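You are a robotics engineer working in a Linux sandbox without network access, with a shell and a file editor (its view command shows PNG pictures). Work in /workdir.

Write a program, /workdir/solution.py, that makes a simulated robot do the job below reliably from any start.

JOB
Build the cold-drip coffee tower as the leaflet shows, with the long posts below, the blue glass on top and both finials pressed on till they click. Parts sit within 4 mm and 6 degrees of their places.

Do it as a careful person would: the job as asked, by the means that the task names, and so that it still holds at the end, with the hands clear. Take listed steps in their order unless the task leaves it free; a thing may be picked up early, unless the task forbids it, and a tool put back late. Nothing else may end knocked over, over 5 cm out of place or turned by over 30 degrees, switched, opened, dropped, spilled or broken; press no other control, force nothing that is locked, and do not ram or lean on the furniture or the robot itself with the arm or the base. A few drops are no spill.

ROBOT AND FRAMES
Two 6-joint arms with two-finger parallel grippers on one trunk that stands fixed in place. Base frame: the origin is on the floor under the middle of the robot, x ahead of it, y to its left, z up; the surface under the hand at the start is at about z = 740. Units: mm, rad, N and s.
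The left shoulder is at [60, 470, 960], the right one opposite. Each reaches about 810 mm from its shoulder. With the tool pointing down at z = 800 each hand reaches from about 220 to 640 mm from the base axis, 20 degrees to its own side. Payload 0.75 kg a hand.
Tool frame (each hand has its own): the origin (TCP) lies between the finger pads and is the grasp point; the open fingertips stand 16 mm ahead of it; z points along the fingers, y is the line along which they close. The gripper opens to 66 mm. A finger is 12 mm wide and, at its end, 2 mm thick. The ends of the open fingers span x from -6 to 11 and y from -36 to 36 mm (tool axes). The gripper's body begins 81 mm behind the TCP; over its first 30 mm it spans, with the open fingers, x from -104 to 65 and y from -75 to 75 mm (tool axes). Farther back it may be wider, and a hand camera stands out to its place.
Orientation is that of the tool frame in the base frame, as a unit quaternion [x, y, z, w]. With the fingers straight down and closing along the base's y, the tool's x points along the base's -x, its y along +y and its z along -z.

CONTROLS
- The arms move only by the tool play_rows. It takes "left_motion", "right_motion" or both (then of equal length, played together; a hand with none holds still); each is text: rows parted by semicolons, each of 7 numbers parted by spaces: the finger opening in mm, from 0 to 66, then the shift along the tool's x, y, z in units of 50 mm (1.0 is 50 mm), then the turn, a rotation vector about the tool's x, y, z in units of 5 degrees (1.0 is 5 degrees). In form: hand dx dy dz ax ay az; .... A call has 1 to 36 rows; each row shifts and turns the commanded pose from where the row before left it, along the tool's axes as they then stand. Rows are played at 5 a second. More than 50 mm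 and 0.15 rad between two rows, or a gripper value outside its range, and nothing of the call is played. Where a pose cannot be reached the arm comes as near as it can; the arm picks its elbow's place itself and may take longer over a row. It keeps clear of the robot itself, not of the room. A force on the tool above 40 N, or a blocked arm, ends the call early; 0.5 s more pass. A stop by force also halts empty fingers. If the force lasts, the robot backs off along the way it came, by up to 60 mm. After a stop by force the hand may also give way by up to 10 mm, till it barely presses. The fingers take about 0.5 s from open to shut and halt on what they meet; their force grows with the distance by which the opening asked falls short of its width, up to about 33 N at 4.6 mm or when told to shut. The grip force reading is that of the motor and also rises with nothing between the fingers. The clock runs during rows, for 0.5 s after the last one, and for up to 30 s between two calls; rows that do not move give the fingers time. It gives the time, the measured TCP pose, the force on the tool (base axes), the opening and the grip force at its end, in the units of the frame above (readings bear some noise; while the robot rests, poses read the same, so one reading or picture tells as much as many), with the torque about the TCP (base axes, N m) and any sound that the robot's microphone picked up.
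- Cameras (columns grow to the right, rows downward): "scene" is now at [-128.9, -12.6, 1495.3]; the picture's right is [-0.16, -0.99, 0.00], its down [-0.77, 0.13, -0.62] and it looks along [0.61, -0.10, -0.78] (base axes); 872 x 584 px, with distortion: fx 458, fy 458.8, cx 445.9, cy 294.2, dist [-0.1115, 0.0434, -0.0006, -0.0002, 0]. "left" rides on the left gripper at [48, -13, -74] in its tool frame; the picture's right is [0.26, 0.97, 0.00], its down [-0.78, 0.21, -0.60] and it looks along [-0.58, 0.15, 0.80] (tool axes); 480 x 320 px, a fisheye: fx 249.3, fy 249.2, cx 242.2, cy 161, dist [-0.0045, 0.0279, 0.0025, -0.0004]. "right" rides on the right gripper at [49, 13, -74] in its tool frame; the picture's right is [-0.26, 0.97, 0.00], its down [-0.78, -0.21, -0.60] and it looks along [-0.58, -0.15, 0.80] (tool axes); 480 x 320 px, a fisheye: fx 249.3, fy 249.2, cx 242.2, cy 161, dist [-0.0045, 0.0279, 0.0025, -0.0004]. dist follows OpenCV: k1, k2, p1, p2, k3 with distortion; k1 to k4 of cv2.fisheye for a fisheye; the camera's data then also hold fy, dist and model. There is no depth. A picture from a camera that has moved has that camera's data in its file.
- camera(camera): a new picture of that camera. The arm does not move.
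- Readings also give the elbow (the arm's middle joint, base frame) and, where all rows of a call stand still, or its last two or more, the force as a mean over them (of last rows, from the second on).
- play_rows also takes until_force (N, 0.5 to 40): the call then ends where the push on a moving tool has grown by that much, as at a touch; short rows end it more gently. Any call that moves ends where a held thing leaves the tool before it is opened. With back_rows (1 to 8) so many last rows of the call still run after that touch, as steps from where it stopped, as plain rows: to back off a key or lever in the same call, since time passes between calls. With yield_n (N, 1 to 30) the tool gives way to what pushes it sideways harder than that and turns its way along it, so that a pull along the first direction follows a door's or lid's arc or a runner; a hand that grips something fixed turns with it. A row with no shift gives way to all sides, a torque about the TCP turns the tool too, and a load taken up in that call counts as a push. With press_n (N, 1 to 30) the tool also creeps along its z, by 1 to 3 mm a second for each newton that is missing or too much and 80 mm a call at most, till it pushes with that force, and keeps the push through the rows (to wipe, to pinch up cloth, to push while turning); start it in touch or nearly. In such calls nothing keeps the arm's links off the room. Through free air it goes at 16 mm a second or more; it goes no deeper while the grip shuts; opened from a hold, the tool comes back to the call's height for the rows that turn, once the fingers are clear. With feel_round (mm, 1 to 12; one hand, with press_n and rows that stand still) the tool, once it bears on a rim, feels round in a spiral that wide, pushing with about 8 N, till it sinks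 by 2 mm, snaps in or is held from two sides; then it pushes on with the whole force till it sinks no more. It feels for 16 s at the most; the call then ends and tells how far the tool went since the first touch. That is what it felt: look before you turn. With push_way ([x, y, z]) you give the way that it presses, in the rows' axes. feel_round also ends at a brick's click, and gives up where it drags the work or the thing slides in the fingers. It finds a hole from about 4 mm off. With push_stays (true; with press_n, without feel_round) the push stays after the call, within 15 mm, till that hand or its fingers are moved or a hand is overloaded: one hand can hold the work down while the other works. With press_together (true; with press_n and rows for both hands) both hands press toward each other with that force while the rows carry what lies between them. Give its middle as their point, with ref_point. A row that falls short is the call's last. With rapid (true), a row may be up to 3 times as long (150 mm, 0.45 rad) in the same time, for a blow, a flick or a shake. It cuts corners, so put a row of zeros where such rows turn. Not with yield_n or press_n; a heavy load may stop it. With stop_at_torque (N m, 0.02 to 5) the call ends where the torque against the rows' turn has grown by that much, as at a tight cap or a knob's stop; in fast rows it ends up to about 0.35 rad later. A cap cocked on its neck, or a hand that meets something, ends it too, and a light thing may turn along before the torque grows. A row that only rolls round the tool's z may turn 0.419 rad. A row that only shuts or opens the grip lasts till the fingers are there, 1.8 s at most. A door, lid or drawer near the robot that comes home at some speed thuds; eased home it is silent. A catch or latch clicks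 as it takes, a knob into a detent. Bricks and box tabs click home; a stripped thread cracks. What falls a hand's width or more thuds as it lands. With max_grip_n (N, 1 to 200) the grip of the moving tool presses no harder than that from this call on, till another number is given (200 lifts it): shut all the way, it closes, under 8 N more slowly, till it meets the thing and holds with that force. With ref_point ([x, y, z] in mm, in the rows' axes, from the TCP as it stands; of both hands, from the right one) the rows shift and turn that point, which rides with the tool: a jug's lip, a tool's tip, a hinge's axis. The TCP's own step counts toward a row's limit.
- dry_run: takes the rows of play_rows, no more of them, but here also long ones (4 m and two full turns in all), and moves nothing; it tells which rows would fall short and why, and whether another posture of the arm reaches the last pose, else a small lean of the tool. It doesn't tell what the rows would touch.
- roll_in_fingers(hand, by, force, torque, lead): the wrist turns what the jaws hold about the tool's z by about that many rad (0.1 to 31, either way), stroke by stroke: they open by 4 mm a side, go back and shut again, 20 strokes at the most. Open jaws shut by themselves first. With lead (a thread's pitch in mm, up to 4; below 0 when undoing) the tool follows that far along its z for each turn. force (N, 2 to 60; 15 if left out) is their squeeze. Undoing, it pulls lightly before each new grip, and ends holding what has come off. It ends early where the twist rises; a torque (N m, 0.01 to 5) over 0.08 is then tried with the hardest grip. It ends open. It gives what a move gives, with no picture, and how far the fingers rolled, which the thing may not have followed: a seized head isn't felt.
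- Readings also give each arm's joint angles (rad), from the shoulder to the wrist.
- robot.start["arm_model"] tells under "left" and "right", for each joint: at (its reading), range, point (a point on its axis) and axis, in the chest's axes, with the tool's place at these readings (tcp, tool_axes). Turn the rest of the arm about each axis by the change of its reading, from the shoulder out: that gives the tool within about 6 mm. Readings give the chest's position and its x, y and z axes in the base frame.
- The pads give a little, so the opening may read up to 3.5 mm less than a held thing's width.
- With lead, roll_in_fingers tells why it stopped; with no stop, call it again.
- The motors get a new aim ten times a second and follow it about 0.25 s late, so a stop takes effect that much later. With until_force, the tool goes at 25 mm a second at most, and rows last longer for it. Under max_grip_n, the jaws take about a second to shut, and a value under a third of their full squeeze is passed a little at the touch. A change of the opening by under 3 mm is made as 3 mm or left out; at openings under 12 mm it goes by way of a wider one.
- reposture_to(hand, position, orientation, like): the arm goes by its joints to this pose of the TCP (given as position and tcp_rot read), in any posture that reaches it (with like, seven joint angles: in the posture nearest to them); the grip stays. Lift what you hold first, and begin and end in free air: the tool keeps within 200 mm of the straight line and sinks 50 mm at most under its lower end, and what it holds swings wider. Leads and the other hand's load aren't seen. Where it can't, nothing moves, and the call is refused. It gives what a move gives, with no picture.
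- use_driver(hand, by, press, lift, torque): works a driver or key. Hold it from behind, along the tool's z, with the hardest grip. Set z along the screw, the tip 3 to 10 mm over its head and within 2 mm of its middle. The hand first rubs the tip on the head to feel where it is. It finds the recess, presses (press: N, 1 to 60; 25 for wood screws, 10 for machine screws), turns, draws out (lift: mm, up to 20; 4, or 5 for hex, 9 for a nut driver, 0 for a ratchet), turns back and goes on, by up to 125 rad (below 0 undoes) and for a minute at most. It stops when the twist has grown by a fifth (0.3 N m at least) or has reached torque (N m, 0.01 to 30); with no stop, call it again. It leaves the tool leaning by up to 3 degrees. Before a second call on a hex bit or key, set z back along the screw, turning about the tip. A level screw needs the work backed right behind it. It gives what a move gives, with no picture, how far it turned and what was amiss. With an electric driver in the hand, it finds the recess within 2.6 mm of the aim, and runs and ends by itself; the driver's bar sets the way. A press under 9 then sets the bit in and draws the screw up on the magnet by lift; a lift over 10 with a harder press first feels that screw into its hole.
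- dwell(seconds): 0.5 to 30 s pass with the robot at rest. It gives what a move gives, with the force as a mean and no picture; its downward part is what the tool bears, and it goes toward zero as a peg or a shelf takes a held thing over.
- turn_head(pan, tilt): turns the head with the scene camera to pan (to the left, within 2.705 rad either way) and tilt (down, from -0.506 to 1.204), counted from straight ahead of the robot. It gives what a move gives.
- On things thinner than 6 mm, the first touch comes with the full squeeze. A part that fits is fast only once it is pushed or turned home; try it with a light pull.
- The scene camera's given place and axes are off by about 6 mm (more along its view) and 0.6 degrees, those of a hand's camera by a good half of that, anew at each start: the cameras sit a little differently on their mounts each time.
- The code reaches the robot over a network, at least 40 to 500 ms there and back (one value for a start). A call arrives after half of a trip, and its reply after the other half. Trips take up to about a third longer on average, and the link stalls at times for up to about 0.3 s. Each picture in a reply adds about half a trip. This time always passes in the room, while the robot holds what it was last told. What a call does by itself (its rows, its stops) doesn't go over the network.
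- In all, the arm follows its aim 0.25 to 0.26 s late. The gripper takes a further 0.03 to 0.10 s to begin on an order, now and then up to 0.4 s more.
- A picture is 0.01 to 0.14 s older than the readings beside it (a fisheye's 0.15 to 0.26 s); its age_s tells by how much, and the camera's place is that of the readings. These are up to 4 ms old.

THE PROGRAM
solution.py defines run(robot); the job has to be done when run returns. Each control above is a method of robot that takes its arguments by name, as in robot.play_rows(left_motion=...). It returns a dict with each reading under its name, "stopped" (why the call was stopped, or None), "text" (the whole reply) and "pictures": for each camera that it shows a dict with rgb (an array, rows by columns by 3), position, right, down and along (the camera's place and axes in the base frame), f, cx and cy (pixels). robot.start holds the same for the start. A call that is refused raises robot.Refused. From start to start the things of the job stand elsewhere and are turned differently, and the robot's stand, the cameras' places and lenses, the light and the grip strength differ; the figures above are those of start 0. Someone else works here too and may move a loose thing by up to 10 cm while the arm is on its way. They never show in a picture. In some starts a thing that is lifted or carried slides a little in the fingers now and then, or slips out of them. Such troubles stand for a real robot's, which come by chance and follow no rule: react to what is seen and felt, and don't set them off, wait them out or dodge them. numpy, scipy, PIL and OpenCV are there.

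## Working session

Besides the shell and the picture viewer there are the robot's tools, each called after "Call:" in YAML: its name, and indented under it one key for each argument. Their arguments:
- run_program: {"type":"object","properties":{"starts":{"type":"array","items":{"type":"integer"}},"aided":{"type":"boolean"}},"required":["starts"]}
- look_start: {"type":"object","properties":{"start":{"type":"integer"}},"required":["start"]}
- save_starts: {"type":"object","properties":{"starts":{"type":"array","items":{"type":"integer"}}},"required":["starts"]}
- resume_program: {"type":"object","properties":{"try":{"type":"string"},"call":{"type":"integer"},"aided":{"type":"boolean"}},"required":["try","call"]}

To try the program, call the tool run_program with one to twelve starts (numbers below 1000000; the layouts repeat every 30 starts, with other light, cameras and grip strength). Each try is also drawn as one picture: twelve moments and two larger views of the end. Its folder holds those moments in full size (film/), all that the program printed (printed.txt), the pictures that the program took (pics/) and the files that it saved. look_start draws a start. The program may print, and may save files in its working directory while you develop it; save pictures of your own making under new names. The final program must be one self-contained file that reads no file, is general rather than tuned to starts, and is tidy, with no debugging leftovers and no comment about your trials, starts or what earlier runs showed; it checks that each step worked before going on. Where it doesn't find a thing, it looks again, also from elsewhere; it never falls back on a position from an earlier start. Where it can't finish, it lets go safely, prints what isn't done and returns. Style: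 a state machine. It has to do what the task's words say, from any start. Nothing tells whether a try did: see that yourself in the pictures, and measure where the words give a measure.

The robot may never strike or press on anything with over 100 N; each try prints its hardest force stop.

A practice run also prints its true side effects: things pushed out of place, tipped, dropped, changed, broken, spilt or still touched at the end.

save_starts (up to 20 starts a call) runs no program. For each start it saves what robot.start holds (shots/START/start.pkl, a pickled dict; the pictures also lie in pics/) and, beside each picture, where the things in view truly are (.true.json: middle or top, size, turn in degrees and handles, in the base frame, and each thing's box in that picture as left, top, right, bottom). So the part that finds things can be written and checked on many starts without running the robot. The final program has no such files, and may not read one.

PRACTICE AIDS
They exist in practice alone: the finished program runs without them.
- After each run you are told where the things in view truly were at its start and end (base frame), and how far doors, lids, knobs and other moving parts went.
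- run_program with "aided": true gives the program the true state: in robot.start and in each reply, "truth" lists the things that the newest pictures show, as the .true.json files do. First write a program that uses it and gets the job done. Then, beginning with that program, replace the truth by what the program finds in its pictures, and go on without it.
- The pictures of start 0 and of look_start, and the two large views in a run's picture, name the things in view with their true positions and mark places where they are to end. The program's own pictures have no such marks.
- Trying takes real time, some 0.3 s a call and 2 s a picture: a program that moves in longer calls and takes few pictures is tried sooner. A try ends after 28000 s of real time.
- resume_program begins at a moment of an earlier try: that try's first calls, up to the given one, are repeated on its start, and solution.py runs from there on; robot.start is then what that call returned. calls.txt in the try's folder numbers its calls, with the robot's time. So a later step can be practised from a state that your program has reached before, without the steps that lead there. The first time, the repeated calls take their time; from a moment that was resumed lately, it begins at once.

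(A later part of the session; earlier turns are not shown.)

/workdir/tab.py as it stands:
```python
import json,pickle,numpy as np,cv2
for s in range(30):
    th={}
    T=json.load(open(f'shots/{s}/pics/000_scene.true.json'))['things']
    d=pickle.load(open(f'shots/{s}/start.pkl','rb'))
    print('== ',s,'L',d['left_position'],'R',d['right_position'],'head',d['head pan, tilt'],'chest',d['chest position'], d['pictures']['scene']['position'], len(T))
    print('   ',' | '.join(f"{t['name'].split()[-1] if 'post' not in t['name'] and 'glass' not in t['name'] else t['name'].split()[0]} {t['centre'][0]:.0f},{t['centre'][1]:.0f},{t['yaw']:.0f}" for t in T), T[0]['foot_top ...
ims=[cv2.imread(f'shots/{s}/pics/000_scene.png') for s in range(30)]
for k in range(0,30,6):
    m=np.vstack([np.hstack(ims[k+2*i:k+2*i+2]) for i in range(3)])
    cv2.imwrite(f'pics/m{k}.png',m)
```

```bash
cd /workdir; cat dev/kin.py dev/head1.py mk.sh dev/ba.py; cat dev/e3.py
```

```text
import numpy as np
from scipy.spatial.transform import Rotation as Rot
def Rx(a): c,s=np.cos(a),np.sin(a); return np.array([[1,0,0],[0,c,-s],[0,s,c]])
def Ry(a): c,s=np.cos(a),np.sin(a); return np.array([[c,0,s],[0,1,0],[-s,0,c]])
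def Rz(a): c,s=np.cos(a),np.sin(a); return np.array([[c,-s,0],[s,c,0],[0,0,1]])
UP=np.array([59.55,0,300.]);FORE=300.;TOOL=199.7
SIDE={'left':-1,'right':1}
LIM=np.array([[-3.054,3.054],[-1.815,1.2217],[0.035,3.106],[-3.054,3.054],[-1.8326,2.199],[-3.054,3.054]])
def fk(h,q):
    s=SIDE[h]; p=np.array([60,-470*s,960.])
    R=Rz(s*q[0])@Ry(q[1]); p=p+R@UP
    R=R@Ry(q[2]); p=p+R[:,2]*FORE
    R=R@Rz(s*q[3])@Ry(q[4])@Rz(s*q[5])
    return p+R[:,2]*TOOL,R
def ik(h,p,R):
    s=SIDE[h]; w=p-R[:,2]*TOOL-np.array([60,-470*s,960.])
    az=np.arctan2(w[1],w[0]); r=np.hypot(w[0],w[1]); d=np.hypot(r,w[2]); L=np.linalg.norm(UP)
    c=(d*d+L*L-FORE**2)/(2*d*L); c2=(d*d-L*L-FORE**2)/(2*L*FORE)
    if abs(c)>1 or abs(c2)>1: return None
    off=np.arctan2(UP[0],UP[2])
    q1=np.arctan2(r,w[2])-np.arccos(c)-off; q2=np.arccos(c2)+off
    M=(Rz(az)@Ry(q1+q2)).T@R
    q4=np.arccos(np.clip(M[2,2],-1,1)); q3=np.arctan2(M[1,2],M[0,2]); q5=np.arctan2(M[2,1],-M[2,0])
    if abs(q3)>np.pi/2: q3,q4,q5=q3-np.sign(q3)*np.pi,-q4,q5-np.sign(q5)*np.pi
    return np.array([s*az,q1,q2,s*q3,q4,s*q5])
def joints(r,h): return np.delete(np.array(r[h+'_joint angles']),2)
import time,pickle,sys
np.set_printoptions(precision=1,suppress=True,linewidth=200)
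def rv(R): return Rot.from_matrix(R).as_rotvec()
def rm(v): return Rot.from_rotvec(v).as_matrix()
def pose(r,h): return np.array(r[h+'_position'],float), Rot.from_quat(r[h+'_tcp_rot']).as_matrix()
def ori(yaw=0,pitch=0,spin=0):
    return Rz(np.radians(yaw))@Ry(np.pi-np.radians(pitch))@Rz(np.radians(spin))
def azim(h,p): return np.degrees(np.arctan2(p[1]+470*SIDE[h],p[0]-60))
def okq(q): return q is not None and np.all(q>LIM[:,0]+.03) and np.all(q<LIM[:,1]-.03) and q[2]>0.35
def line(a,b,step=30,astep=0.12):
    dv=rv(a[1].T@b[1]); n=int(max(1,np.ceil(np.linalg.norm(b[0]-a[0])/step),np.ceil(np.linalg.norm(dv)/astep)))
    return [(a[0]+(b[0]-a[0])*i/n,a[1]@rm(dv*i/n)) for i in range(1,n+1)]
def torows(a,poses,g):
    out=[]
    for b in poses:
        out.append(' '.join('%.4f'%x for x in [g,*(a[1].T@(b[0]-a[0])/50),*(np.degrees(rv(a[1].T@b[1]))/5)])); a=b
    return out
class D:
    def __init__(s,robot):
        s.robot=robot;s.r=robot.start;s.cmd={h:pose(s.r,h) for h in ('left','right')};s.g={h:s.r[h+'_gripper_width'] if s.r[h+'_grip_force']<3 else 0 for h in SIDE};s.log=[];s.n=0
        s.g={h:min(66,v) for h,v in s.g.items()}
        s.f=open('out.txt','w');s.truth=s.r.get('truth')
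    def pr(s,*a): print(*a,file=s.f,flush=True)
    def extra(s,r): return {k:v for k,v in r.items() if not k.startswith(('left_','right_','chest','head','text','truth','pictures','clock','stops so')) and 'allow' not in k and v is not None}
    def play(s,h,poses,g=None,wait=0,quiet=False,**kw):
        if g is not None: s.g[h]=g
        poses=list(poses); poses+=[poses[-1] if poses else s.cmd[h]]*wait
        for i in range(0,len(poses),36):
            ch=poses[i:i+36]
            r=s.r=s.robot.play_rows(**{h+'_motion':';'.join(torows(s.cmd[h],ch,s.g[h]))},**kw);s.n+=1
            s.cmd[h]=ch[-1]; ex=s.extra(r)
            s.log.append(dict(kind='go',h=h,cmd=s.cmd[h],r=r,n=s.n))
            q,Q=pose(r,h)
            if not quiet or ex: s.pr(s.n,h,'at',q,'err',q-ch[-1][0],'rot',np.degrees(rv(Q@ch[-1][1].T)),'F',r[h+'_wrist_force'],'w',r[h+'_gripper_width'],r[h+'_grip_force'],'t',r['clock'],ex or '')
            if r['stopped'] or any('reach' in k for k in ex): s.cmd[h]=(q,Q); break
        return r
    def go(s,h,p,R=None,step=30,**kw):
        R=s.cmd[h][1] if R is None else R
        ps=line(s.cmd[h],(np.array(p,float),R),step)
        if not all(okq(ik(h,*x)) for x in ps): s.pr('UNREACH',h,p,[ik(h,*x) for x in ps if not okq(ik(h,*x))][0]); return None
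        return s.play(h,ps,**kw)
    def goj(s,h,p,R,**kw):
        q0=ik(h,*s.cmd[h]);q1=ik(h,np.array(p,float),R)
        if not okq(q1): s.pr('UNREACH',h,p,q1);return None
        n=1
        while True:
            ps=[fk(h,q0+(q1-q0)*i/n) for i in range(n+1)]
            if all(np.linalg.norm(a[0]-b[0])<35 and np.linalg.norm(rv(a[1].T@b[1]))<0.12 for a,b in zip(ps,ps[1:])): break
            n+=1
        return s.play(h,ps[1:],**kw)
    def exact(s,h,p,R,n=4,tol=1.0,**kw):
        p=np.array(p,float)
        if s.go(h,p,R,quiet=True,**kw) is None: return None
        for i in range(n):
            q,Q=pose(s.r,h)
            if np.linalg.norm(p-q)<tol: break
            s.go(h,s.cmd[h][0]+(p-q),rm(rv(R@Q.T)*0.7)@s.cmd[h][1],quiet=True)
        s.pr(s.n,'exact',h,p,pose(s.r,h)[0]-p)
        return s.r
    def pic(s,c,tag=''):
        r=s.robot.camera(camera=c);s.n+=1
        s.truth=r.get('truth')
        s.log.append(dict(kind='pic',c=c,pic=r['pictures'][c],r=s.r,truth=r.get('truth'),tag=tag,n=s.n))
        cv2.imwrite('v%03d_%s_%s.png'%(s.n,c,tag),r['pictures'][c]['rgb'][...,::-1])
        return r
    def things(s,name): return [t for t in s.truth if name in t['name']]
    def save(s):
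        pickle.dump(dict(start=s.robot.start,log=s.log),open('log.pkl','wb'))
import cv2
def run(robot):
    d=D(robot)
    try: main(d,robot)
    finally: d.save()
#!/bin/bash
cat dev/kin.py dev/head1.py "$@" > solution.py
from lib import *
import lib
from multiprocessing import Pool
G0=dict(span=68,plate=22,pinr=5,pinh=16,pinc=1.5,ringo=36,ringi=32.5,ringh=4,bx=95,by=55,bz0=2,bc=14,bch=1.0,
 kx=100,ky=30,kz=10,fr=10.3,fh=18,pr=10,ten=25,tr=5,tc=1.5,L=135,S=95,
 gi=24.5,go=36.5,gh=12,gx=83,gy=14,hr=6,hx=68,
 cr=30.5,cz1=50,cr2=24,cz2=65,cr3=25,ch=76,cb=2,ar=28.5,ah=58,afr=22,af=21,br=30.5,bh=80,bfr=22,bf=21,
 dr=17.5,dh=3,sr=2.5,kr=6.5,kz0=52,kh=68,n1=10,n1z=11,n2=9.3,n3=11,n3z=17,n4z=21,n5=8.5,nh=24,
 l1=26.3,l1z=7,l2=30,l2z=12,l3=6.5,l3z=22,l4=9,l4z=28.5,lh=30)
def make(G):
    g=type('g',(),G)
    def pin(x,z,h,st): return (x,0,[(g.pinr,z,st),(g.pinr,z+h-g.pinc,st),(g.pinr-g.pinc,z+h,st),(0,z+h,st)])
    def post(H): return ([(0,0,[(0,0,BRASS),(g.fr,0,BRASS),(g.fr,g.fh,BRASS),(g.pr,g.fh,WALNUT),(g.pr,H-g.ten,WALNUT),(g.tr,H-g.ten,BEECH),(g.tr,H-g.tc,BEECH),(g.tr-g.tc,H,BEECH),(0,H,BEECH)])],[],2)
    def glass(r,h,fr,f,st): return ([(0,0,[(0,0,BRASS),(fr-1.5,0,BRASS),(fr,1.5,BRASS),(fr,3,st),(fr,f,st),(r,f,st),(r,h,st),(r-3,h,st),(r-3,f+3,st),(0,f+3,st)])],[],2)
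    P=g.plate
    return {'base':([pin(-g.span,P,g.pinh,BRASS),pin(g.span,P,g.pinh,BRASS),(0,0,[(g.ringo,P,BRASS),(g.ringo,P+g.ringh-1,BRASS),(g.ringo-1,P+g.ringh,BRASS),(g.ringi+1,P+g.ringh,BRASS),(g.ringi,P+g.ringh-1,BRASS),(g.ringi,P,BRASS)])],
                    [(slab(g.bx,g.by,g.bz0,P-g.bch,g.bc)+slab(g.bx-g.bch,g.by-g.bch,P-g.bch,P,g.bc-g.bch)[1::2],IRON)],2.5),
     'board':([pin(x,g.kz,14,BEECH) for x in PEGS],[(slab(g.kx,g.ky,0,g.kz),BEECH)],4),'long post':post(g.L),'short post':post(g.S),
     'bridge':([(0,0,[(g.gi,0,WALNUT),(g.go,0,WALNUT),(g.go,g.gh,WALNUT),(g.gi,g.gh,WALNUT),(g.gi,0,WALNUT)])]+[(x,0,[(g.hr,g.gh+.02,BLACK),(0,g.gh+.02,BLACK)]) for x in(-g.hx,g.hx)],[(slab((g.gx-31)/2,g.gy,0,g.gh,x=s*(g.gx+31)/2),WALNUT) for s in(-1,1)],2.5),
     'carafe':([(0,0,[(0,0,CLEAR),(g.cr-g.cb,0,CLEAR),(g.cr,g.cb,CLEAR),(g.cr,g.cz1,CLEAR),(g.cr2,g.cz2,CLEAR),(g.cr3,g.ch,CLEAR),(0,g.ch,CLEAR)])],[],2.5),
     'amber glass':glass(g.ar,g.ah,g.afr,g.af,AMBER),'blue glass':glass(g.br,g.bh,g.bfr,g.bf,BLUE),
     'filter':([(0,0,[(0,0,STEEL),(g.dr,0,STEEL),(g.dr,g.dh,STEEL),(g.sr,g.dh,STEEL),(g.sr,g.kz0,BLACK),(g.kr,g.kz0,BLACK),(g.kr,g.kh-1,BLACK),(g.kr-1,g.kh,BLACK),(0,g.kh,BLACK)])],[],1.5),
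     'finial':([(0,0,[(0,0,BRASS),(g.n1,0,BRASS),(g.n1,g.n1z,BRASS),(g.n2,g.n1z+1,BRASS),(g.n3,g.n3z,BRASS),(g.n3,g.n4z,BRASS),(g.n5,g.nh,BRASS),(0,g.nh,BRASS)])],[],1.5),
     'lid':([(0,0,[(0,0,WALNUT),(g.l1,0,WALNUT),(g.l1,g.l1z,WALNUT),(g.l2,g.l1z,WALNUT),(g.l2,g.l2z,WALNUT),(g.l3,g.l2z,BRASS),(g.l3,g.l3z,BRASS),(g.l4,g.l3z,BRASS),(g.l4,g.l4z,BRASS),(g.l4-1.5,g.lh,BRASS),(0,g.lh,BRASS)])],[],2)}
def raw(spec):
    b=np.array([(x,a[0],a[1],c[0],c[1]) for x,y,p in spec[0] for a,c in zip(p,p[1:])]).reshape(-1,5)
    return b,np.array([c for cs,_ in spec[1] for c in cs],float).reshape(-1,3)
def prep(G):
    M=make(G);keys=list(G);out={}
    pert=[make({**G,k:G[k]+.01}) for k in keys]
    for n,sp in M.items():
        b,v=raw(sp);db=np.array([(raw(p[n])[0]-b)/.01 for p in pert]);dv=np.array([(raw(p[n])[1]-v)/.01 for p in pert])
        E=[];o=0
        for cs,_ in sp[1]:
            h=ConvexHull(np.array(cs,float));E+=[(o+s[i],o+s[(i+1)%3]) for s in h.simplices for i in range(3)];o+=len(cs)
        out[n]=(Shape(sp[0],sp[1],sp[2]),b,v,db,dv,np.array(E).reshape(-1,2))
    return out
def dgeom(P,X):
    _,b,v,db,dv,E=P
    r=np.hypot(X[:,None,0]-b[:,0],X[:,None,1]);A=np.stack([r-b[:,1],X[:,None,2]-b[:,2]],-1);D=b[:,3:]-b[:,1:3]
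    t=np.clip((A*D).sum(-1)/np.maximum((D*D).sum(-1),1e-9),0,1);d=np.linalg.norm(A-t[...,None]*D,axis=-1);k=d.argmin(1);i=np.arange(len(X));t=t[i,k];dm=d[i,k]
    rad=unit(np.c_[X[:,0]-b[k,0],X[:,1],0*t]);e=db[:,k]
    out=e[...,:1]*[1,0,0]+(e[...,1]*(1-t)+e[...,3]*t)[...,None]*rad+(e[...,2]*(1-t)+e[...,4]*t)[...,None]*UP
    if len(E):
        A=X[:,None]-v[E[:,0]];D=v[E[:,1]]-v[E[:,0]];t=np.clip((A*D).sum(-1)/(D*D).sum(-1),0,1);d=np.linalg.norm(A-t[...,None]*D,axis=-1);k=d.argmin(1);t=t[i,k]
        o2=dv[:,E[k,0]]*(1-t)[:,None]+dv[:,E[k,1]]*t[:,None];m=d[i,k]<dm;out[:,m]=o2[:,m]
    return out
def one(args):
    a,objs,G,reach=args
    global _P,_G
    if globals().get('_G')!=G: _P=prep(G);_G=G
    v=View(a['pic']);v.pose=Pose(*a['pose']);v.balance(np.array([230,225,210.]));h=a['h']
    B=[(_P[k][0],Pose(*p)) for k,p in objs]; n=len(B)
    if h!='scene': B+=finger_bodies(v.pose*v.given.inverse()*rpose(a['r'],h),a['w'])
    o=Outlines(v,B,range(n));r,q=o.search(v,reach);g=o.gradient(v)
    J=np.zeros((len(r),6+3*n+len(G)+1));J[:,:6]=-np.c_[g,np.cross(o.world-v.pose.p,g)]
    for i in np.unique(o.owner):
        m=o.owner==i;p=B[i][1]
        J[m,6+3*i:9+3*i]=np.c_[g[m,:2],np.cross(o.world[m]-p.p,g[m])[:,2]]
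        J[m,6+3*n:-1]=(dgeom(_P[objs[i][0]],o.local[m])*(g[m]@p.R)).sum(-1).T
    J[:,-1]=(o.outside==OTHER)
    w=q/(1+(r/(reach*.3))**2)*np.where(o.grounded,.3,1)
    return J.T@(J*w[:,None]),J.T@(w*r),((abs(r)<.7)&(q>.2)).mean() if len(r) else 0,len(r),np.median(abs(r[q>.2])) if (q>.2).any() else 9
if __name__=='__main__':
    cv2.setNumThreads(1)
    if os.path.exists('ba.pkl'): A,O,G=pickle.load(open('ba.pkl','rb'));G={**G0,**G}
    else: A=pickle.load(open('fits.pkl','rb'));G=dict(G0);O=None
    S=sorted({a['s'] for a in A});T={s:[(k,(p.p,p.R)) for k,p in truth_bodies(start_truth(s))] for s in S};O=O or T
    off={};N=0
    for s in S: off[s]=N;N+=3*len(O[s])
    pool=Pool(2);bias=0
    for reach in map(float,sys.argv[1:]):
        res=pool.map(one,[(a,O[a['s']],G,reach) for a in A],8)
        n=N+len(G)+1;H=np.zeros((n,n));b=np.zeros(n);back=[]
        for a,(Hi,bi,inl,cnt,med) in zip(A,res):
            a['inl']=inl;a['N']=cnt;a['med']=med
            idx=np.r_[off[a['s']]+np.arange(3*len(O[a['s']])),N+np.arange(len(G)+1)]
            P=np.diag([8.**-2]*3+[.06**-2]*3)*.3;C=np.linalg.inv(Hi[:6,:6]+P);bc=bi[:6]+P@Pose(*a['pose']).twist_to(View(a['pic']).given);a['C']=C
            back.append((C,bc,Hi[:6,6:],idx))
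            if inl>.5 or reach>3.5 and inl>.35:
                H[np.ix_(idx,idx)]+=Hi[6:,6:]-Hi[6:,:6]@C@Hi[:6,6:];b[idx]+=bi[6:]-Hi[6:,:6]@C@bc
        for s in S:
            for i,((k,p),(_,t)) in enumerate(zip(O[s],T[s])):
                j=off[s]+3*i+np.arange(3);w=np.array([.3,.3,.005])**-2*.5
                H[j,j]+=w;b[j]+=w*Pose(*p).twist_to(Pose(*t))[[0,1,5]]
        j=N+np.arange(len(G));H[j,j]+=1;b[j]+=np.array([G0[k]-G[k] for k in G]);H[-1,-1]+=1e5
        x=np.linalg.solve(H,b);sd=np.sqrt(np.diag(np.linalg.inv(H)))
        for a,(C,bc,Hc,idx) in zip(A,back):
            p=Pose(*a['pose']).nudged(C@(bc-Hc@x[idx]));a['pose']=(p.p,p.R)
        O={s:[(k,(lambda P:(P.p,P.R))(Pose(*p).nudged(np.array([*x[off[s]+3*i:][:2],0,0,0,x[off[s]+3*i+2]])))) for i,(k,p) in enumerate(O[s])] for s in S}
        G={k:G[k]+x[N+i] for i,k in enumerate(G)}
        print(reach,'inl',np.mean([a['inl'] for a in A]),'med',np.median([a['med'] for a in A]),'bad',sum(a['inl']<.5 for a in A),flush=True)
    print(' '.join('%s=%.2f(%.2f)'%(k,G[k],sd[N+i]) for i,k in enumerate(G)))
    pickle.dump((A,O,G),open('ba.pkl','wb'))
def main(d,robot):
    rng=np.random.default_rng(int(robot.start['left_position'][0]*10))
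    park={'left':[230,520,1020],'right':[230,-520,1020]}
    for h in SIDE: d.goj(h,park[h],ori())
    d.play('left',[],wait=3,g=66)
    d.pic('scene'); T=[t for t in d.truth if abs(t['centre'][1])<600]
    leaf=[t for t in T if 'leaflet' in t['name']]; lx=leaf[0]['centre'][0]-100 if leaf else 600
    T=[t for t in T if 'leaflet' not in t['name']]
    posts=np.array([t['centre'][:2] for t in T if 'post' in t['name']])
    for h in SIDE:
        n=0;views=[]
        while len(views)<26:
            t=T[rng.integers(len(T))]; c=np.array(t['centre'])
            R=ori(azim(h,c)+rng.uniform(-50,50),rng.uniform(-10,55),rng.uniform(-10,10))
            look=np.array([-0.42,-0.08*SIDE[h],0.91]); look/=np.linalg.norm(look)
            p=c-R@(np.array([48,13*SIDE[h],-74.])+look*rng.uniform(130,300))
            q=ik(h,p,R)
            if not okq(q) or abs(q[4])<0.3 or abs(q[3])>1.3 or p[0]<250 or p[0]>lx-40: continue
            if p[2]<(910 if np.linalg.norm(posts-p[:2],axis=1).min()<170 else 842): continue
            views.append((azim(h,p),p,R))
        views.sort(key=lambda v:v[0])
        for i,(_,p,R) in enumerate(views):
            c=d.cmd[h]
            d.goj(h,[*c[0][:2],max(c[0][2],950)],c[1],quiet=True) or d.go(h,c[0]+[-10,0,60])
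            if not d.goj(h,[*p[:2],max(p[2],950)],R,quiet=True): continue
            d.goj(h,p,R,wait=4,g=66 if i%5 else 20); d.pic(h,'cal')
        d.go(h,d.cmd[h][0]+[-10,0,90]); d.goj(h,park[h],ori(),g=66)
    d.play('left',[],wait=3)
    d.pic('scene')
```

View /workdir/start0/pics/000_scene.png

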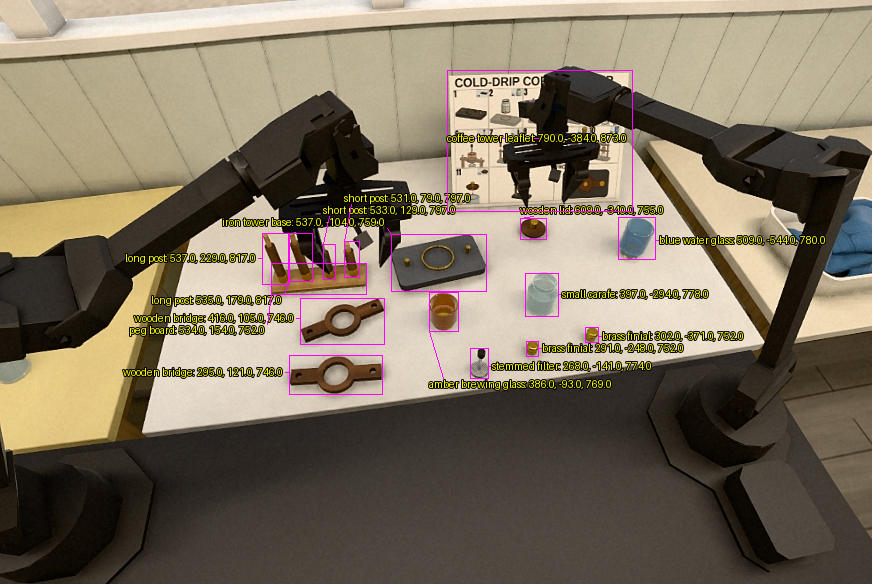

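```bash
cd /workdir; python3 tab.py; ls runs runs/009_start0 runs/008_start0 | head -150; cat shots/0/pics/000_scene.true.json | head -c 3000
```

```text
==  0 L [286.1, 38.4, 1055.8] R [451.1, -278.2, 983.2] head [-0.161, 0.902] chest [-0.1, -0.0, 960.0] [-128.9  -12.6 1495.3] 16
    base 537,-104,97 | long 537,229,-92 | short 533,129,-92 | bridge 295,121,-94 | long 535,179,-92 | short 531,79,-92 | bridge 416,105,-71 | carafe 397,-294,38 | amber 386,-93,-8 | filter 268,-141,-63 | blue 509,-544,-85 | lid 609,-340,-76 | finial 302,-371,13 | finial 291,-248,138 | leaflet 790,-384,-94 | board 534,154,-92 [740.0, 778.0]
==  1 L [340.2, 242.7, 1025.2] R [341.7, -84.4, 977.1] head [-0.01, 0.836] chest [-0.1, -0.1, 959.8] [-1.2420e+02 -8.0000e-01  1.5007e+03] 15
    base 538,94,-157 | long 592,385,-71 | short 625,291,-71 | bridge 322,333,105 | long 608,338,-71 | short 641,243,-71 | bridge 481,331,-85 | carafe 608,-275,-179 | amber 386,-134,-14 | filter 441,-325,101 | blue 581,-86,-54 | lid 363,22,29 | finial 312,157,-140 | finial 455,-89,172 | board 617,314,-71 [740.0, 778.0]
==  2 L [379.4, 643.0, 1051.4] R [388.0, -355.4, 1026.7] head [-0.155, 1.014] chest [0.1, -0.2, 960.0] [-136.   -11.2 1486.9] 16
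    base 450,-196,-18 | long 532,155,-84 | short 543,55,-84 | bridge 263,50,-93 | long 538,105,-84 | short 549,6,-84 | bridge 428,84,-87 | carafe 240,-469,84 | amber 540,-321,-90 | filter 628,-129,171 | blue 494,-500,-103 | lid 326,-345,-66 | finial 253,-258,-6 | finial 251,-172,-61 | beaker 345,705,-90 | cone 450,745,-90 [740.0, 778.0]
==  3 L [359.4, 676.0, 1055.6] R [478.3, -327.4, 975.2] head [-0.148, 0.878] chest [0.1, -0.1, 960.0] [-127.4  -11.8 1497.2] 16
    base 464,-76,-99 | long 652,256,-116 | short 609,166,-116 | bridge 305,-99,-79 | long 630,211,-116 | short 587,121,-116 | bridge 390,194,-129 | carafe 414,-465,-100 | amber 560,-432,72 | filter 400,-223,-1 | blue 599,-181,-73 | lid 334,-370,-122 | finial 632,-114,-93 | finial 344,49,-169 | beaker 395,805,-90 | leaflet 794,-349,-87 [740.0, 778.0]
==  4 L [388.9, 218.6, 987.8] R [327.6, -130.0, 984.8] head [0.024, 0.817] chest [-0.0, -0.1, 959.9] [-123.3    2.1 1502.2] 15
    base 436,-151,-94 | long 407,208,-59 | short 459,122,-59 | bridge 290,-87,-90 | long 433,165,-59 | short 485,79,-59 | bridge 631,153,-64 | carafe 578,-216,96 | amber 515,-503,147 | filter 293,121,4 | blue 344,-324,134 | lid 551,-385,78 | finial 306,240,-98 | finial 331,-208,-173 | board 446,143,-59 [740.0, 778.0]
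==  5 L [361.8, 207.1, 1010.5] R [339.4, -94.3, 1003.9] head [-0.171, 0.955] chest [0.1, -0.1, 959.9] [-132.3  -13.  1491.2] 15
    base 395,-21,38 | long 560,210,-73 | short 590,115,-73 | bridge 265,199,-77 | long 575,162,-73 | short 604,67,-73 | bridge 385,245,-99 | carafe 339,-453,122 | amber 409,-291,-44 | filter 299,-304,169 | blue 517,-177,174 | lid 236,-181,-50 | finial 235,39,99 | finial 569,-16,87 | board 582,139,-73 [740.0, 778.0]
==  6 L [350.5, 685.7, 1003.4] R [313.6, -161.9, 1044.7] head [-0.218, 0.909] chest [0.1, 0.1, 959.9] [-130.2  -16.9 1494.7] 16
    base 517,-118,-83 | long 583,222,-74 | short 611,126,-74 | bridge 335,99,92 | long 597,174,-74 | short 625,78,-74 | bridge 466,130,-103 | carafe 490,-378,-179 | amber 650,-160,-139 | filter 374,-98,-67 | blue 643,-253,98 | lid 370,-486,87 | finial 410,-187,80 | finial 529,-313,-113 | beaker 395,755,-90 | auger 390,845,-90 [740.0, 778.0]
==  7 L [322.5, 143.3, 1006.4] R [376.7, -178.3, 991.4] head [-0.246, 0.82] chest [-0.1, -0.0, 960.1] [-125.8  -20.4 1502. ] 16
    base 550,-36,11 | long 562,240,-99 | short 545,141,-99 | bridge 275,154,-82 | long 553,190,-99 | short 537,92,-99 | bridge 408,201,-83 | carafe 312,-6,89 | amber 562,-194,94 | filter 275,-243,83 | blue 296,-123,50 | lid 546,-366,-119 | finial 459,-229,46 | finial 364,-284,72 | board 549,166,-99 | leaflet 743,-357,-92 [740.0, 778.0]
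==  8 L [321.8, 145.8, 1061.3] R [334.8, -109.3, 1000.3] head [0.11, 1.002] chest [0.1, -0.2, 959.9] [-134.7    8.  1487.7] 15
    base 421,-69,-6 | long 483,239,-95 | short 475,140,-95 | bridge 283,296,-125 | long 479,189,-95 | short 471,90,-95 | bridge 603,67,66 | carafe 379,-274,-9 | amber 590,-155,-89 | filter 279,-152,96 | blue 578,-311,-95 | lid 266,-347,-24 | finial 369,123,21 | finial 204,-191,-51 | board 477,165,-95 [740.0, 778.0]
==  9 L [334.8, 109.8, 1018.8] R [374.0, -237.3, 989.1] head [-0.119, 0.859] chest [-0.0, 0.1, 959.9] [-126.    -9.6 1498.7] 15
    base 575,-122,4 | long 711,161,-130 | short 648,84,-130 | bridge 372,84,104 | long 680,122,-130 | short 616,45,-130 | bridge 487,115,-91 | carafe 461,-533,89 | amber 506,-390,50 | filter 485,-242,23 | blue 380,-339,125 | lid 609,-420,-168 | finial 332,-61,170 | finial 458,-2,-171 | board 664,103,-130 [740.0, 778.0]
==  10 L [354.9, 677.5, 971.0] R [356.2, -217.4, 999.3] head [-0.195, 0.812] chest [0.0, 0.0, 959.9] [-124.5  -16.4 1502.7] 16
    base 577,-231,-67 | long 635,201,-125 | short 578,119,-125 | bridge 375,10,87 | long 606,160,-125 | short 549,78,-125 | bridge 395,262,138 | carafe 501,-393,-82 | amber 379,-377,31 | filter 618,-50,-88 | blue 508,-489,-146 | lid 428,-268,145 | finial 447,-172,-65 | finial 352,-207,-44 | beaker 445,755,-90 | auger 440,845,-90 [740.0, 778.0]
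==  11 L [356.3, 678.7, 1022.3] R [375.5, -180.8, 990.1] head [-0.251, 0.963] chest [-0.0, -0.1, 960.1] [-134.1  -18.7 1490.6] 16
    base 609,-75,-180 | long 553,219,-73 | short 583,123,-73 | bridge 299,176,-49 | long 568,171,-73 | short 598,76,-73 | bridge 335,-18,173 | carafe 467,-502,59 | amber 505,-236,93 | filter 342,-212,143 | blue 608,-216,-133 | lid 419,-259,-101 | finial 366,-146,-144 | finial 259,-302,-177 | beaker 395,755,-90 | auger 390,845,-90 [740.0, 778.0]
==  12 L [373.3, 186.7, 1020.3] R [324.9, -138.0, 1062.1] head [-0.351, 1.084] chest [0.0, 0.2, 960.0] [-144.1  -23.  1482. ] 15
    base 527,-82,-175 | long 674,125,-91 | short 672,25,-91 | bridge 342,156,-96 | long 673,75,-91 | short 671,-25,-91 | bridge 502,111,-73 | carafe 384,-283,-5 | amber 621,-405,-112 | filter 355,-106,-95 | blue 436,-415,-90 | lid 527,-236,-102 | finial 342,-12,-35 | finial 591,-273,-99 | board 673,50,-91 [740.0, 778.0]
==  13 L [401.9, 584.3, 946.5] R [355.4, -424.0, 1035.3] head [-0.08, 0.941] chest [0.2, -0.2, 960.0] [-130.6   -6.2 1492.3] 16
    base 458,-266,-92 | long 558,113,-106 | short 530,17,-106 | bridge 228,123,-94 | long 544,65,-106 | short 517,-31,-106 | bridge 393,145,-92 | carafe 547,-473,98 | amber 312,-219,-85 | filter 237,-357,-131 | blue 589,-344,48 | lid 430,-446,-101 | finial 348,-344,122 | finial 207,-21,132 | beaker 345,755,-90 | cone 450,795,-90 [740.0, 778.0]
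==  14 L [348.6, 229.5, 1039.5] R [347.1, -59.6, 980.4] head [-0.035, 1.061] chest [-0.0, -0.1, 960.1] [-135.2   -2.5 1477.5] 15
    base 478,93,-179 | long 422,381,-81 | short 437,282,-81 | bridge 232,328,-85 | long 429,332,-81 | short 445,233,-81 | bridge 334,256,-88 | carafe 400,-335,96 | amber 304,95,-79 | filter 447,-46,180 | blue 276,-143,-43 | lid 213,72,121 | finial 403,-51,-176 | finial 478,-215,-99 | board 433,307,-81 [740.0, 778.0]
==  15 L [341.7, 87.5, 987.5] R [315.7, -158.1, 1081.4] head [-0.173, 0.836] chest [0.0, -0.1, 960.0] [-125.4  -14.3 1500.7] 15
    base 497,-92,-92 | long 635,57,-95 | short 625,-42,-95 | bridge 311,86,69 | long 630,8,-95 | short 621,-92,-95 | bridge 480,153,-82 | carafe 522,-260,-110 | amber 465,-392,-108 | filter 388,-114,-14 | blue 663,-195,78 | lid 348,-346,142 | finial 314,-155,52 | finial 402,-231,-66 | board 628,-17,-95 [740.0, 778.0]
==  16 L [329.2, 711.6, 1002.0] R [324.8, -136.2, 1009.7] head [-0.016, 0.773] chest [0.0, -0.0, 960.1] [-1.209e+02 -1.300e+00  1.506e+03] 16
    base 492,-4,52 | long 527,291,-59 | short 578,205,-59 | bridge 313,176,-72 | long 553,248,-59 | short 604,162,-59 | bridge 430,210,-90 | carafe 542,-288,177 | amber 537,-198,-116 | filter 317,-265,-33 | blue 396,-428,-129 | lid 437,-204,56 | finial 324,-157,-84 | finial 340,-201,-143 | beaker 395,855,-90 | auger 390,945,-90 [740.0, 778.0]
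==  17 L [400.5, 330.3, 999.4] R [336.6, -104.0, 1046.2] head [0.072, 0.977] chest [-0.0, -0.2, 960.0] [-132.9    5.3 1489.6] 15
    base 508,51,33 | long 467,343,-88 | short 471,243,-88 | bridge 265,229,-86 | long 469,293,-88 | short 473,193,-88 | bridge 373,315,-97 | carafe 465,-156,-92 | amber 438,-326,-139 | filter 344,-277,132 | blue 566,-242,-21 | lid 246,91,-91 | finial 335,67,-11 | finial 337,-52,47 | board 470,268,-88 [740.0, 778.0]
==  18 L [339.4, 243.4, 1062.8] R [343.8, -75.2, 979.1] head [0.213, 0.838] chest [-0.1, -0.1, 960.1] [-126.1   17.5 1500.6] 16
    base 485,35,-76 | long 518,354,-58 | short 571,269,-58 | bridge 238,236,-93 | long 544,311,-58 | short 597,226,-58 | bridge 401,305,92 | carafe 436,-174,-53 | amber 230,-104,-159 | filter 294,-230,38 | blue 557,-234,0 | lid 357,-83,-4 | finial 240,79,89 | finial 292,-18,-15 | board 558,290,-58 | leaflet 726,-234,-97 [740.0, 778.0]
==  19 L [376.6, 328.1, 990.3] R [350.1, -27.3, 953.5] head [-0.007, 1.002] chest [0.0, 0.1, 960.1] [-1.3440e+02 -5.0000e-01  1.4877e+03] 15
    base 521,15,172 | long 532,325,-94 | short 526,226,-94 | bridge 319,366,-77 | long 529,276,-94 | short 522,176,-94 | bridge 430,260,-90 | carafe 531,-200,6 | amber 315,-69,42 | filter 471,-97,-97 | blue 491,-295,47 | lid 372,-167,-33 | finial 366,92,42 | finial 603,222,-11 | board 527,251,-94 [740.0, 778.0]
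==  20 L [344.9, 72.4, 1016.0] R [398.5, -311.8, 1040.4] head [-0.18, 0.983] chest [0.0, 0.1, 960.0] [-134.3  -13.2 1489.1] 16
    base 520,-73,4 | long 492,180,-70 | short 527,86,-70 | bridge 248,11,-84 | long 510,133,-70 | short 544,40,-70 | bridge 392,146,-82 | carafe 345,-353,38 | amber 623,-211,-28 | filter 425,-295,166 | blue 501,-399,-161 | lid 374,-516,153 | finial 462,-188,24 | finial 312,-204,14 | board 518,110,-70 | leaflet 727,-487,-89 [740.0, 778.0]
==  21 L [356.5, 218.0, 1058.5] R [335.2, -107.4, 983.6] head [-0.017, 0.833] chest [-0.0, 0.0, 959.9] [-1.2410e+02 -1.4000e+00  1.5009e+03] 15
    base 557,-35,4 | long 512,257,-81 | short 527,159,-81 | bridge 308,206,-97 | long 519,208,-81 | short 535,109,-81 | bridge 415,190,-93 | carafe 516,-216,-77 | amber 371,-195,-124 | filter 293,-135,-75 | blue 522,-372,180 | lid 338,41,-14 | finial 617,72,-74 | finial 343,-104,96 | board 523,183,-81 [740.0, 778.0]
==  22 L [274.5, 91.5, 1077.2] R [327.4, -130.1, 987.4] head [-0.314, 0.794] chest [0.2, -0.1, 960.0] [-126.1  -26.3 1504.1] 15
    base 383,-144,1 | long 517,204,-88 | short 520,104,-88 | bridge 312,151,-95 | long 518,154,-88 | short 522,54,-88 | bridge 417,81,-86 | carafe 481,-353,119 | amber 330,-426,169 | filter 540,-126,-159 | blue 619,-380,-129 | lid 298,-255,74 | finial 588,42,-119 | finial 648,-138,30 | board 519,129,-88 [740.0, 778.0]
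==  23 L [378.4, 175.5, 984.7] R [314.2, -161.1, 1070.9] head [0.012, 1.049] chest [-0.0, -0.1, 959.9] [-1.3750e+02  9.0000e-01  1.4844e+03] 15
    base 468,-77,176 | long 520,177,-68 | short 557,84,-68 | bridge 265,67,-73 | long 539,130,-68 | short 576,38,-68 | bridge 396,127,-77 | carafe 510,-323,-6 | amber 634,-146,-18 | filter 433,-290,-152 | blue 473,-197,-121 | lid 236,-190,-115 | finial 233,247,4 | finial 338,-319,33 | board 548,107,-68 [740.0, 778.0]
==  24 L [377.5, 300.6, 1076.1] R [343.4, -78.9, 1013.8] head [0.01, 0.833] chest [-0.0, 0.1, 959.9] [-1.240e+02  8.000e-01  1.501e+03] 15
    base 528,23,0 | long 559,324,-120 | short 509,237,-120 | bridge 256,276,77 | long 534,280,-120 | short 484,194,-120 | bridge 389,248,-90 | carafe 277,-403,-140 | amber 272,-266,-117 | filter 255,83,-180 | blue 320,-47,-16 | lid 531,-242,132 | finial 393,-7,7 | finial 351,78,163 | board 522,259,-120 [740.0, 778.0]
==  25 L [337.1, 703.9, 1037.4] R [316.4, -156.3, 1073.3] head [-0.183, 1.037] chest [0.1, -0.0, 959.9] [-137.8  -12.8 1485.3] 16
    base 431,-98,-108 | long 545,268,-97 | short 534,169,-97 | bridge 246,135,96 | long 539,218,-97 | short 528,119,-97 | bridge 375,207,-93 | carafe 267,-175,-22 | amber 341,-368,-126 | filter 420,-263,105 | blue 466,-333,-1 | lid 558,-344,96 | finial 318,8,143 | finial 557,-53,142 | beaker 345,805,-90 | cone 450,845,-90 [740.0, 778.0]
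==  26 L [386.9, 621.9, 942.3] R [397.2, -324.0, 1066.3] head [-0.216, 0.916] chest [0.1, 0.0, 960.1] [-130.7  -16.7 1494.1] 16
    base 569,-275,-67 | long 578,87,-102 | short 557,-11,-102 | bridge 327,102,-76 | long 568,38,-102 | short 547,-60,-102 | bridge 440,46,91 | carafe 387,-522,-95 | amber 300,-434,132 | filter 322,-88,-119 | blue 563,-458,-75 | lid 414,-144,-20 | finial 294,-334,93 | finial 514,-126,-74 | beaker 395,655,-90 | auger 390,745,-90 [740.0, 778.0]
==  27 L [435.0, 352.3, 1020.3] R [284.1, -47.9, 1027.2] head [0.021, 0.888] chest [-0.2, 0.1, 960.0] [-127.2    1.7 1496.4] 15
    base 542,124,0 | long 682,378,-91 | short 681,278,-91 | bridge 355,233,68 | long 682,328,-91 | short 680,228,-91 | bridge 531,339,72 | carafe 641,-129,-112 | amber 568,-225,145 | filter 345,-132,-78 | blue 620,-2,179 | lid 420,-68,85 | finial 376,17,-105 | finial 505,-21,-119 | board 681,303,-91 [740.0, 778.0]
==  28 L [430.7, 250.6, 983.7] R [341.8, -85.9, 1012.7] head [-0.077, 1.084] chest [-0.1, 0.1, 959.8] [-140.3   -5.2 1482. ] 16
    base 450,1,-90 | long 430,295,-90 | short 430,195,-90 | bridge 252,205,12 | long 430,245,-90 | short 430,145,-90 | bridge 650,168,103 | carafe 431,-358,-112 | amber 397,-197,132 | filter 266,-72,-18 | blue 222,-316,-28 | lid 283,-203,-177 | finial 214,26,132 | finial 470,-260,-33 | board 430,220,-90 | leaflet 655,-234,-82 [740.0, 778.0]
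==  29 L [329.5, 126.3, 1003.8] R [338.1, -97.8, 986.4] head [-0.15, 0.833] chest [-0.0, 0.2, 960.0] [-125.   -12.3 1500.9] 15
    base 424,-117,-80 | long 524,234,-108 | short 493,139,-108 | bridge 280,210,-91 | long 509,187,-108 | short 477,92,-108 | bridge 379,190,-93 | carafe 255,-334,-106 | amber 559,-199,0 | filter 304,59,-87 | blue 460,-435,60 | lid 276,-133,-157 | finial 567,-85,-44 | finial 569,-263,-136 | board 501,163,-108 [740.0, 778.0]
runs:
002_start1
004_start0
005_start0
006_start0
007_start0
008_start0
009_start0
010_start0
010_start21
010_start3
010_start8

runs/008_start0:
calls.txt
film
film.png
log.pkl
out.txt
pics
printed.txt
solution.py
v004_right_base.png
v006_right_base.png
v008_right_base.png
v012_right_amber.png
v014_right_amber.png
v016_right_amber.png
v020_right_filter.png
v022_right_filter.png
v026_right_finial.png
v028_right_finial.png
v032_right_carafe.png
v034_right_carafe.png
v038_right_blue.png
v040_right_blue.png
v044_right_lid.png
v046_right_lid.png
v048_right_lid.png
v053_left_grip0.png
v055_left_grip45.png
v057_left_grip90.png
v059_left_grip-45.png
v061_left_grip-90.png
v063_right_shut.png
v064_left_shut.png
v066_scene_.png
v074_scene_push.png
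v076_scene_push.png
v078_scene_push.png
v080_scene_push.png
v082_scene_push.png

runs/009_start0:
calls.txt
film
film.png
log.pkl
out.txt
pics
printed.txt
solution.py
v005_left_grip0.png
v007_left_grip45.png
v009_left_grip90.png
v011_left_grip135.png
v013_left_grip-45.png
v015_left_grip-90.png
v017_left_shut.png
v025_right_amber_pre.png
v031_right_amber_at.png
v033_right_amber_shut.png
v037_left_amber.png
v038_right_amber_held.png
v040_left_amber_under.png
v048_right_carafe_pre.png
v054_right_carafe_at.png
v056_right_carafe_shut.png
v060_left_carafe.png
v061_right_carafe_held.png
v063_left_carafe_under.png
v074_right_blue_pre.png
v080_right_blue_at.png
v082_right_blue_shut.png
v086_left_blue.png
v087_right_blue_held.png
v089_left_blue_under.png
v100_right_filter_pre.png
v106_right_filter_at.png
v108_right_filter_shut.png
v112_left_filter.png
v113_right_filter_held.png
v115_left_filter_under.png
v126_right_finial_pre.png
v132_right_finial_at.png
v134_right_finial_shut.png
v138_left_finial.png
v139_right_finial_held.png
v141_left_finial_under.png
v152_right_lid_pre.png
v155_right_lid_at.png
v157_right_lid_shut.png
v161_left_lid.png
v162_right_lid_held.png
v164_left_lid_under.png
{"time_s": 0.0, "things": [{"name": "iron tower base", "centre": [537.0, -104.0, 759.0], "size": [190.0, 110.0, 38.0], "yaw": 97.0, "tilt": 0, "foot_top_z": [740.0, 778.0], "box": [391, 234, 486, 291]}, {"name": "long post", "centre": [537.0, 229.0, 817.0], "size": [21.0, 20.0, 135.0], "yaw": -92.0, "tilt": 0, "foot_top_z": [750.0, 885.0], "box": [262, 233, 289, 284]}, {"name": "short post", "centre": [533.0, 129.0, 797.0], "size": [21.0, 20.0, 95.0], "yaw": -92.0, "tilt": 0, "foot_top_z": [750.0, 845.0], "box": [323, 244, 335, 279]}, {"name": "wooden bridge", "centre": [295.0, 121.0, 746.0], "size":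 [166.0, 73.0, 12.0], "yaw": -94.0, "tilt": 0, "foot_top_z": [740.0, 752.0], "box": [289, 355, 382, 394]}, {"name": "long post", "centre": [535.0, 179.0, 817.0], "size": [21.0, 20.0, 135.0], "yaw": -92.0, "tilt": 0, "foot_top_z": [750.0, 885.0], "box": [288, 233, 312, 281]}, {"name": "short post", "centre": [531.0, 79.0, 797.0], "size": [21.0, 20.0, 95.0], "yaw": -92.0, "tilt": 0, "foot_top_z": [750.0, 845.0], "box": [344, 241, 359, 277]}, {"name": "wooden bridge", "centre": [416.0, 105.0, 746.0], "size": [166.0, 73.0, 12.0], "yaw": -71.0, "tilt": 0, "foot_top_z": [740.0, 752.0], "box": [300, 298, 384, 344]}, {"name": "small carafe", "centre": [397.0, -294.0, 778.0], "size": [61.0, 61.0, 76.0], "yaw": 38.0, "tilt": 0, "foot_top_z": [740.0, 816.0], "box": [525, 273, 558, 316]}, {"name": "amber brewing glass", "centre": [386.0, -93.0, 769.0], "size": [57.0, 57.0, 58.0], "yaw": -8.0, "tilt": 0, "foot_top_z": [740.0, 798.0], "box": [429, 292, 458, 331]}, {"name": "stemmed filter", "centre": [268.0, -141.0, 774.0], "size": [35.0, 35.0, 68.0], "yaw": -63.0, "tilt": 0, "foot_top_z": [740.0, 808.0], "box": [470, 348, 488, 378]}, {"name": "blue water glass", "centre": [509.0, -544.0, 780.0], "size": [61.0, 61.0, 80.0], "yaw": -85.0, "tilt": 0, "foot_top_z": [740.0, 820.0], "box": [618, 217, 655, 259]}, {"name": "wooden lid", "centre": [609.0, -340.0, 755.0], "size": [60.0, 60.0, 30.0], "yaw": -76.0, "tilt": 0, "foot_top_z": [740.0, 770.0], "box": [520, 218, 546, 239]}, {"name": "brass finial", "centre": [302.0, -371.0, 752.0], "size": [22.0, 22.0, 24.0], "yaw": 13.0, "tilt": 0, "foot_top_z": [740.0, 764.0], "box": [585, 327, 598, 342]}, {"name": "brass finial", "centre": [291.0, -248.0, 752.0], "size": [22.0, 22.0, 24.0], "yaw": 138.0, "tilt": 0, "foot_top_z": [740.0, 764.0], "box":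 [526, 341, 538, 356]}, {"name": "coffee tower leaflet", "centre": [790.0, -384.0, 873.0], "size": [420.0, 193.0, 265.0], "yaw": -94.0, "tilt": 0, "foot_top_z": [740.0, 1005.0], "box": [447, 70, 632, 211]}, {"name": "peg board", "centre": [534.0, 154.0, 752.0], "size": [200.0, 60.0, 24.0], "yaw": -92.0, "tilt": 0, "foot_top_z": [740.0, 764.0], "box": [271, 263, 366, 294]}]}
```

```bash
cd /workdir; ls pics runs/006_start0 runs/007_start0 runs/005_start0| head -120; cat mont.py; cat dev/e2.py
```

```text
pics:
a.png
b.png
m0.png
m12.png
m18.png
m24.png
m6.png

runs/005_start0:
calls.txt
film
film.png
pics
printed.txt
solution.py

runs/006_start0:
calls.txt
film
film.png
log.pkl
pics
printed.txt
solution.py

runs/007_start0:
calls.txt
film
film.png
pics
printed.txt
solution.py
import sys,cv2,glob,numpy as np
# usage: mont.py out cols scale [rot] files...
out=sys.argv[1];cols=int(sys.argv[2]);sc=float(sys.argv[3]);fs=sys.argv[4:]
rot=fs[0]=='rot'
if rot: fs=fs[1:]
ims=[]
for f in fs:
    im=cv2.imread(f)
    if rot: im=im[::-1,::-1].copy()
    im=cv2.resize(im,None,fx=sc,fy=sc,interpolation=cv2.INTER_CUBIC if sc>1 else cv2.INTER_AREA)
    cv2.putText(im,f.split('/')[-1][:-4],(3,14),0,0.45,(255,0,255),1)
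    ims.append(im)
h=max(i.shape[0] for i in ims);w=max(i.shape[1] for i in ims)
ims=[cv2.copyMakeBorder(i,0,h-i.shape[0],0,w-i.shape[1],0) for i in ims]
while len(ims)%cols: ims.append(ims[0]*0)
cv2.imwrite(out,np.vstack([np.hstack(ims[i:i+cols]) for i in range(0,len(ims),cols)]))
def main(d,robot):
    S=np.array([440,-60,930.])
    def watch(h,target,pitch,dist,dyaw=0):
        R=ori(azim(h,target)+dyaw,pitch)
        cam=np.array([48,13*SIDE[h],-74.])
        look=np.array([-0.28,-0.08*SIDE[h],0.96]); look/=np.linalg.norm(look)
        d.goj(h,np.array(target,float)-R@(cam+look*dist),R,wait=3)
    d.go('left',[300,300,1000],ori())
    yS=azim('right',S)
    d.goj('right',S,ori(yS,0,0))
    watch('left',S+[0,0,60],74,260)
    for sp in (0,45,90,135,-45,-90):
        d.goj('right',S,ori(yS,0,sp),wait=3); d.pic('left','grip%d'%sp)
    d.goj('right',S,ori(yS,0,0),g=0,wait=4); d.pic('left','shut')
    d.play('right',[],g=66,wait=3)
    for nm,t,z,off in (('amber',[386,-93],797,27),('carafe',[397,-294],815,24),('blue',[509,-544],819,29),('filter',[268,-141],808,0),('finial',[302,-371],772,0),('lid',[609,-340],778,0)):
        yaw=azim('right',t); R=ori(yaw,0 if nm!='lid' else 10)
        p=np.array([*t,z])+R[:,1]*off
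        d.goj('right',[p[0],p[1],900],R,g=40); d.exact('right',p+[0,0,35],R); d.pic('right',nm+'_pre'); d.exact('right',p,R); d.pic('right',nm+'_at')
        d.play('right',[],g=0,wait=4); d.pic('right',nm+'_shut'); d.pr(d.things(nm))
        c=d.cmd['right']
        d.go('right',[p[0],p[1],900],R)
        watch('left',S+[0,0,740-z+(z-740)*0.45],74,165 if off else 140)
        R2=Rz(np.radians(yS-yaw))@R
        d.goj('right',S+R2[:,1]*off,R2,wait=3); d.pic('left',nm); d.pr(d.things(nm)); d.pic('right',nm+'_held')
        d.goj('right',S+R2[:,1]*off+[0,0,10],rm(-R2[:,0]*0.7)@R2,wait=3); d.pic('left',nm+'_under')
        d.goj('right',[p[0],p[1],900],R); d.go('right',c[0]+[0,0,3],c[1],step=15); d.play('right',[],g=40,wait=3);d.go('right',[p[0],p[1],900],R)
```

```bash
cd /workdir; python3 mont.py pics/a.png 3 1.2 rot runs/009_start0/v005* runs/009_start0/v009* runs/009_start0/v037* runs/009_start0/v138* runs/009_start0/v141* runs/009_start0/v139* runs/009_start0/v060* runs/009_start0/v112* runs/009_start0/v164*; ls runs/006_start0/pics
```

```text
000_left.json
000_left.png
000_right.json
000_right.png
000_scene.json
000_scene.png
005_left.json
005_left.png
007_left.json
007_left.png
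010_left.json
010_left.png
013_left.json
013_left.png
016_left.json
016_left.png
018_left.json
018_left.png
021_left.json
021_left.png
024_left.json
024_left.png
027_left.json
027_left.png
029_left.json
029_left.png
036_right.json
036_right.png
038_right.json
038_right.png
041_right.json
041_right.png
046_right.json
046_right.png
048_right.json
048_right.png
050_right.json
050_right.png
055_right.json
055_right.png
058_right.json
058_right.png
060_right.json
060_right.png
065_right.json
065_right.png
067_right.json
067_right.png
070_right.json
070_right.png
075_right.json
075_right.png
077_right.json
077_right.png
079_right.json
079_right.png
084_right.json
084_right.png
087_right.json
087_right.png
089_right.json
089_right.png
093_scene.json
093_scene.png
```

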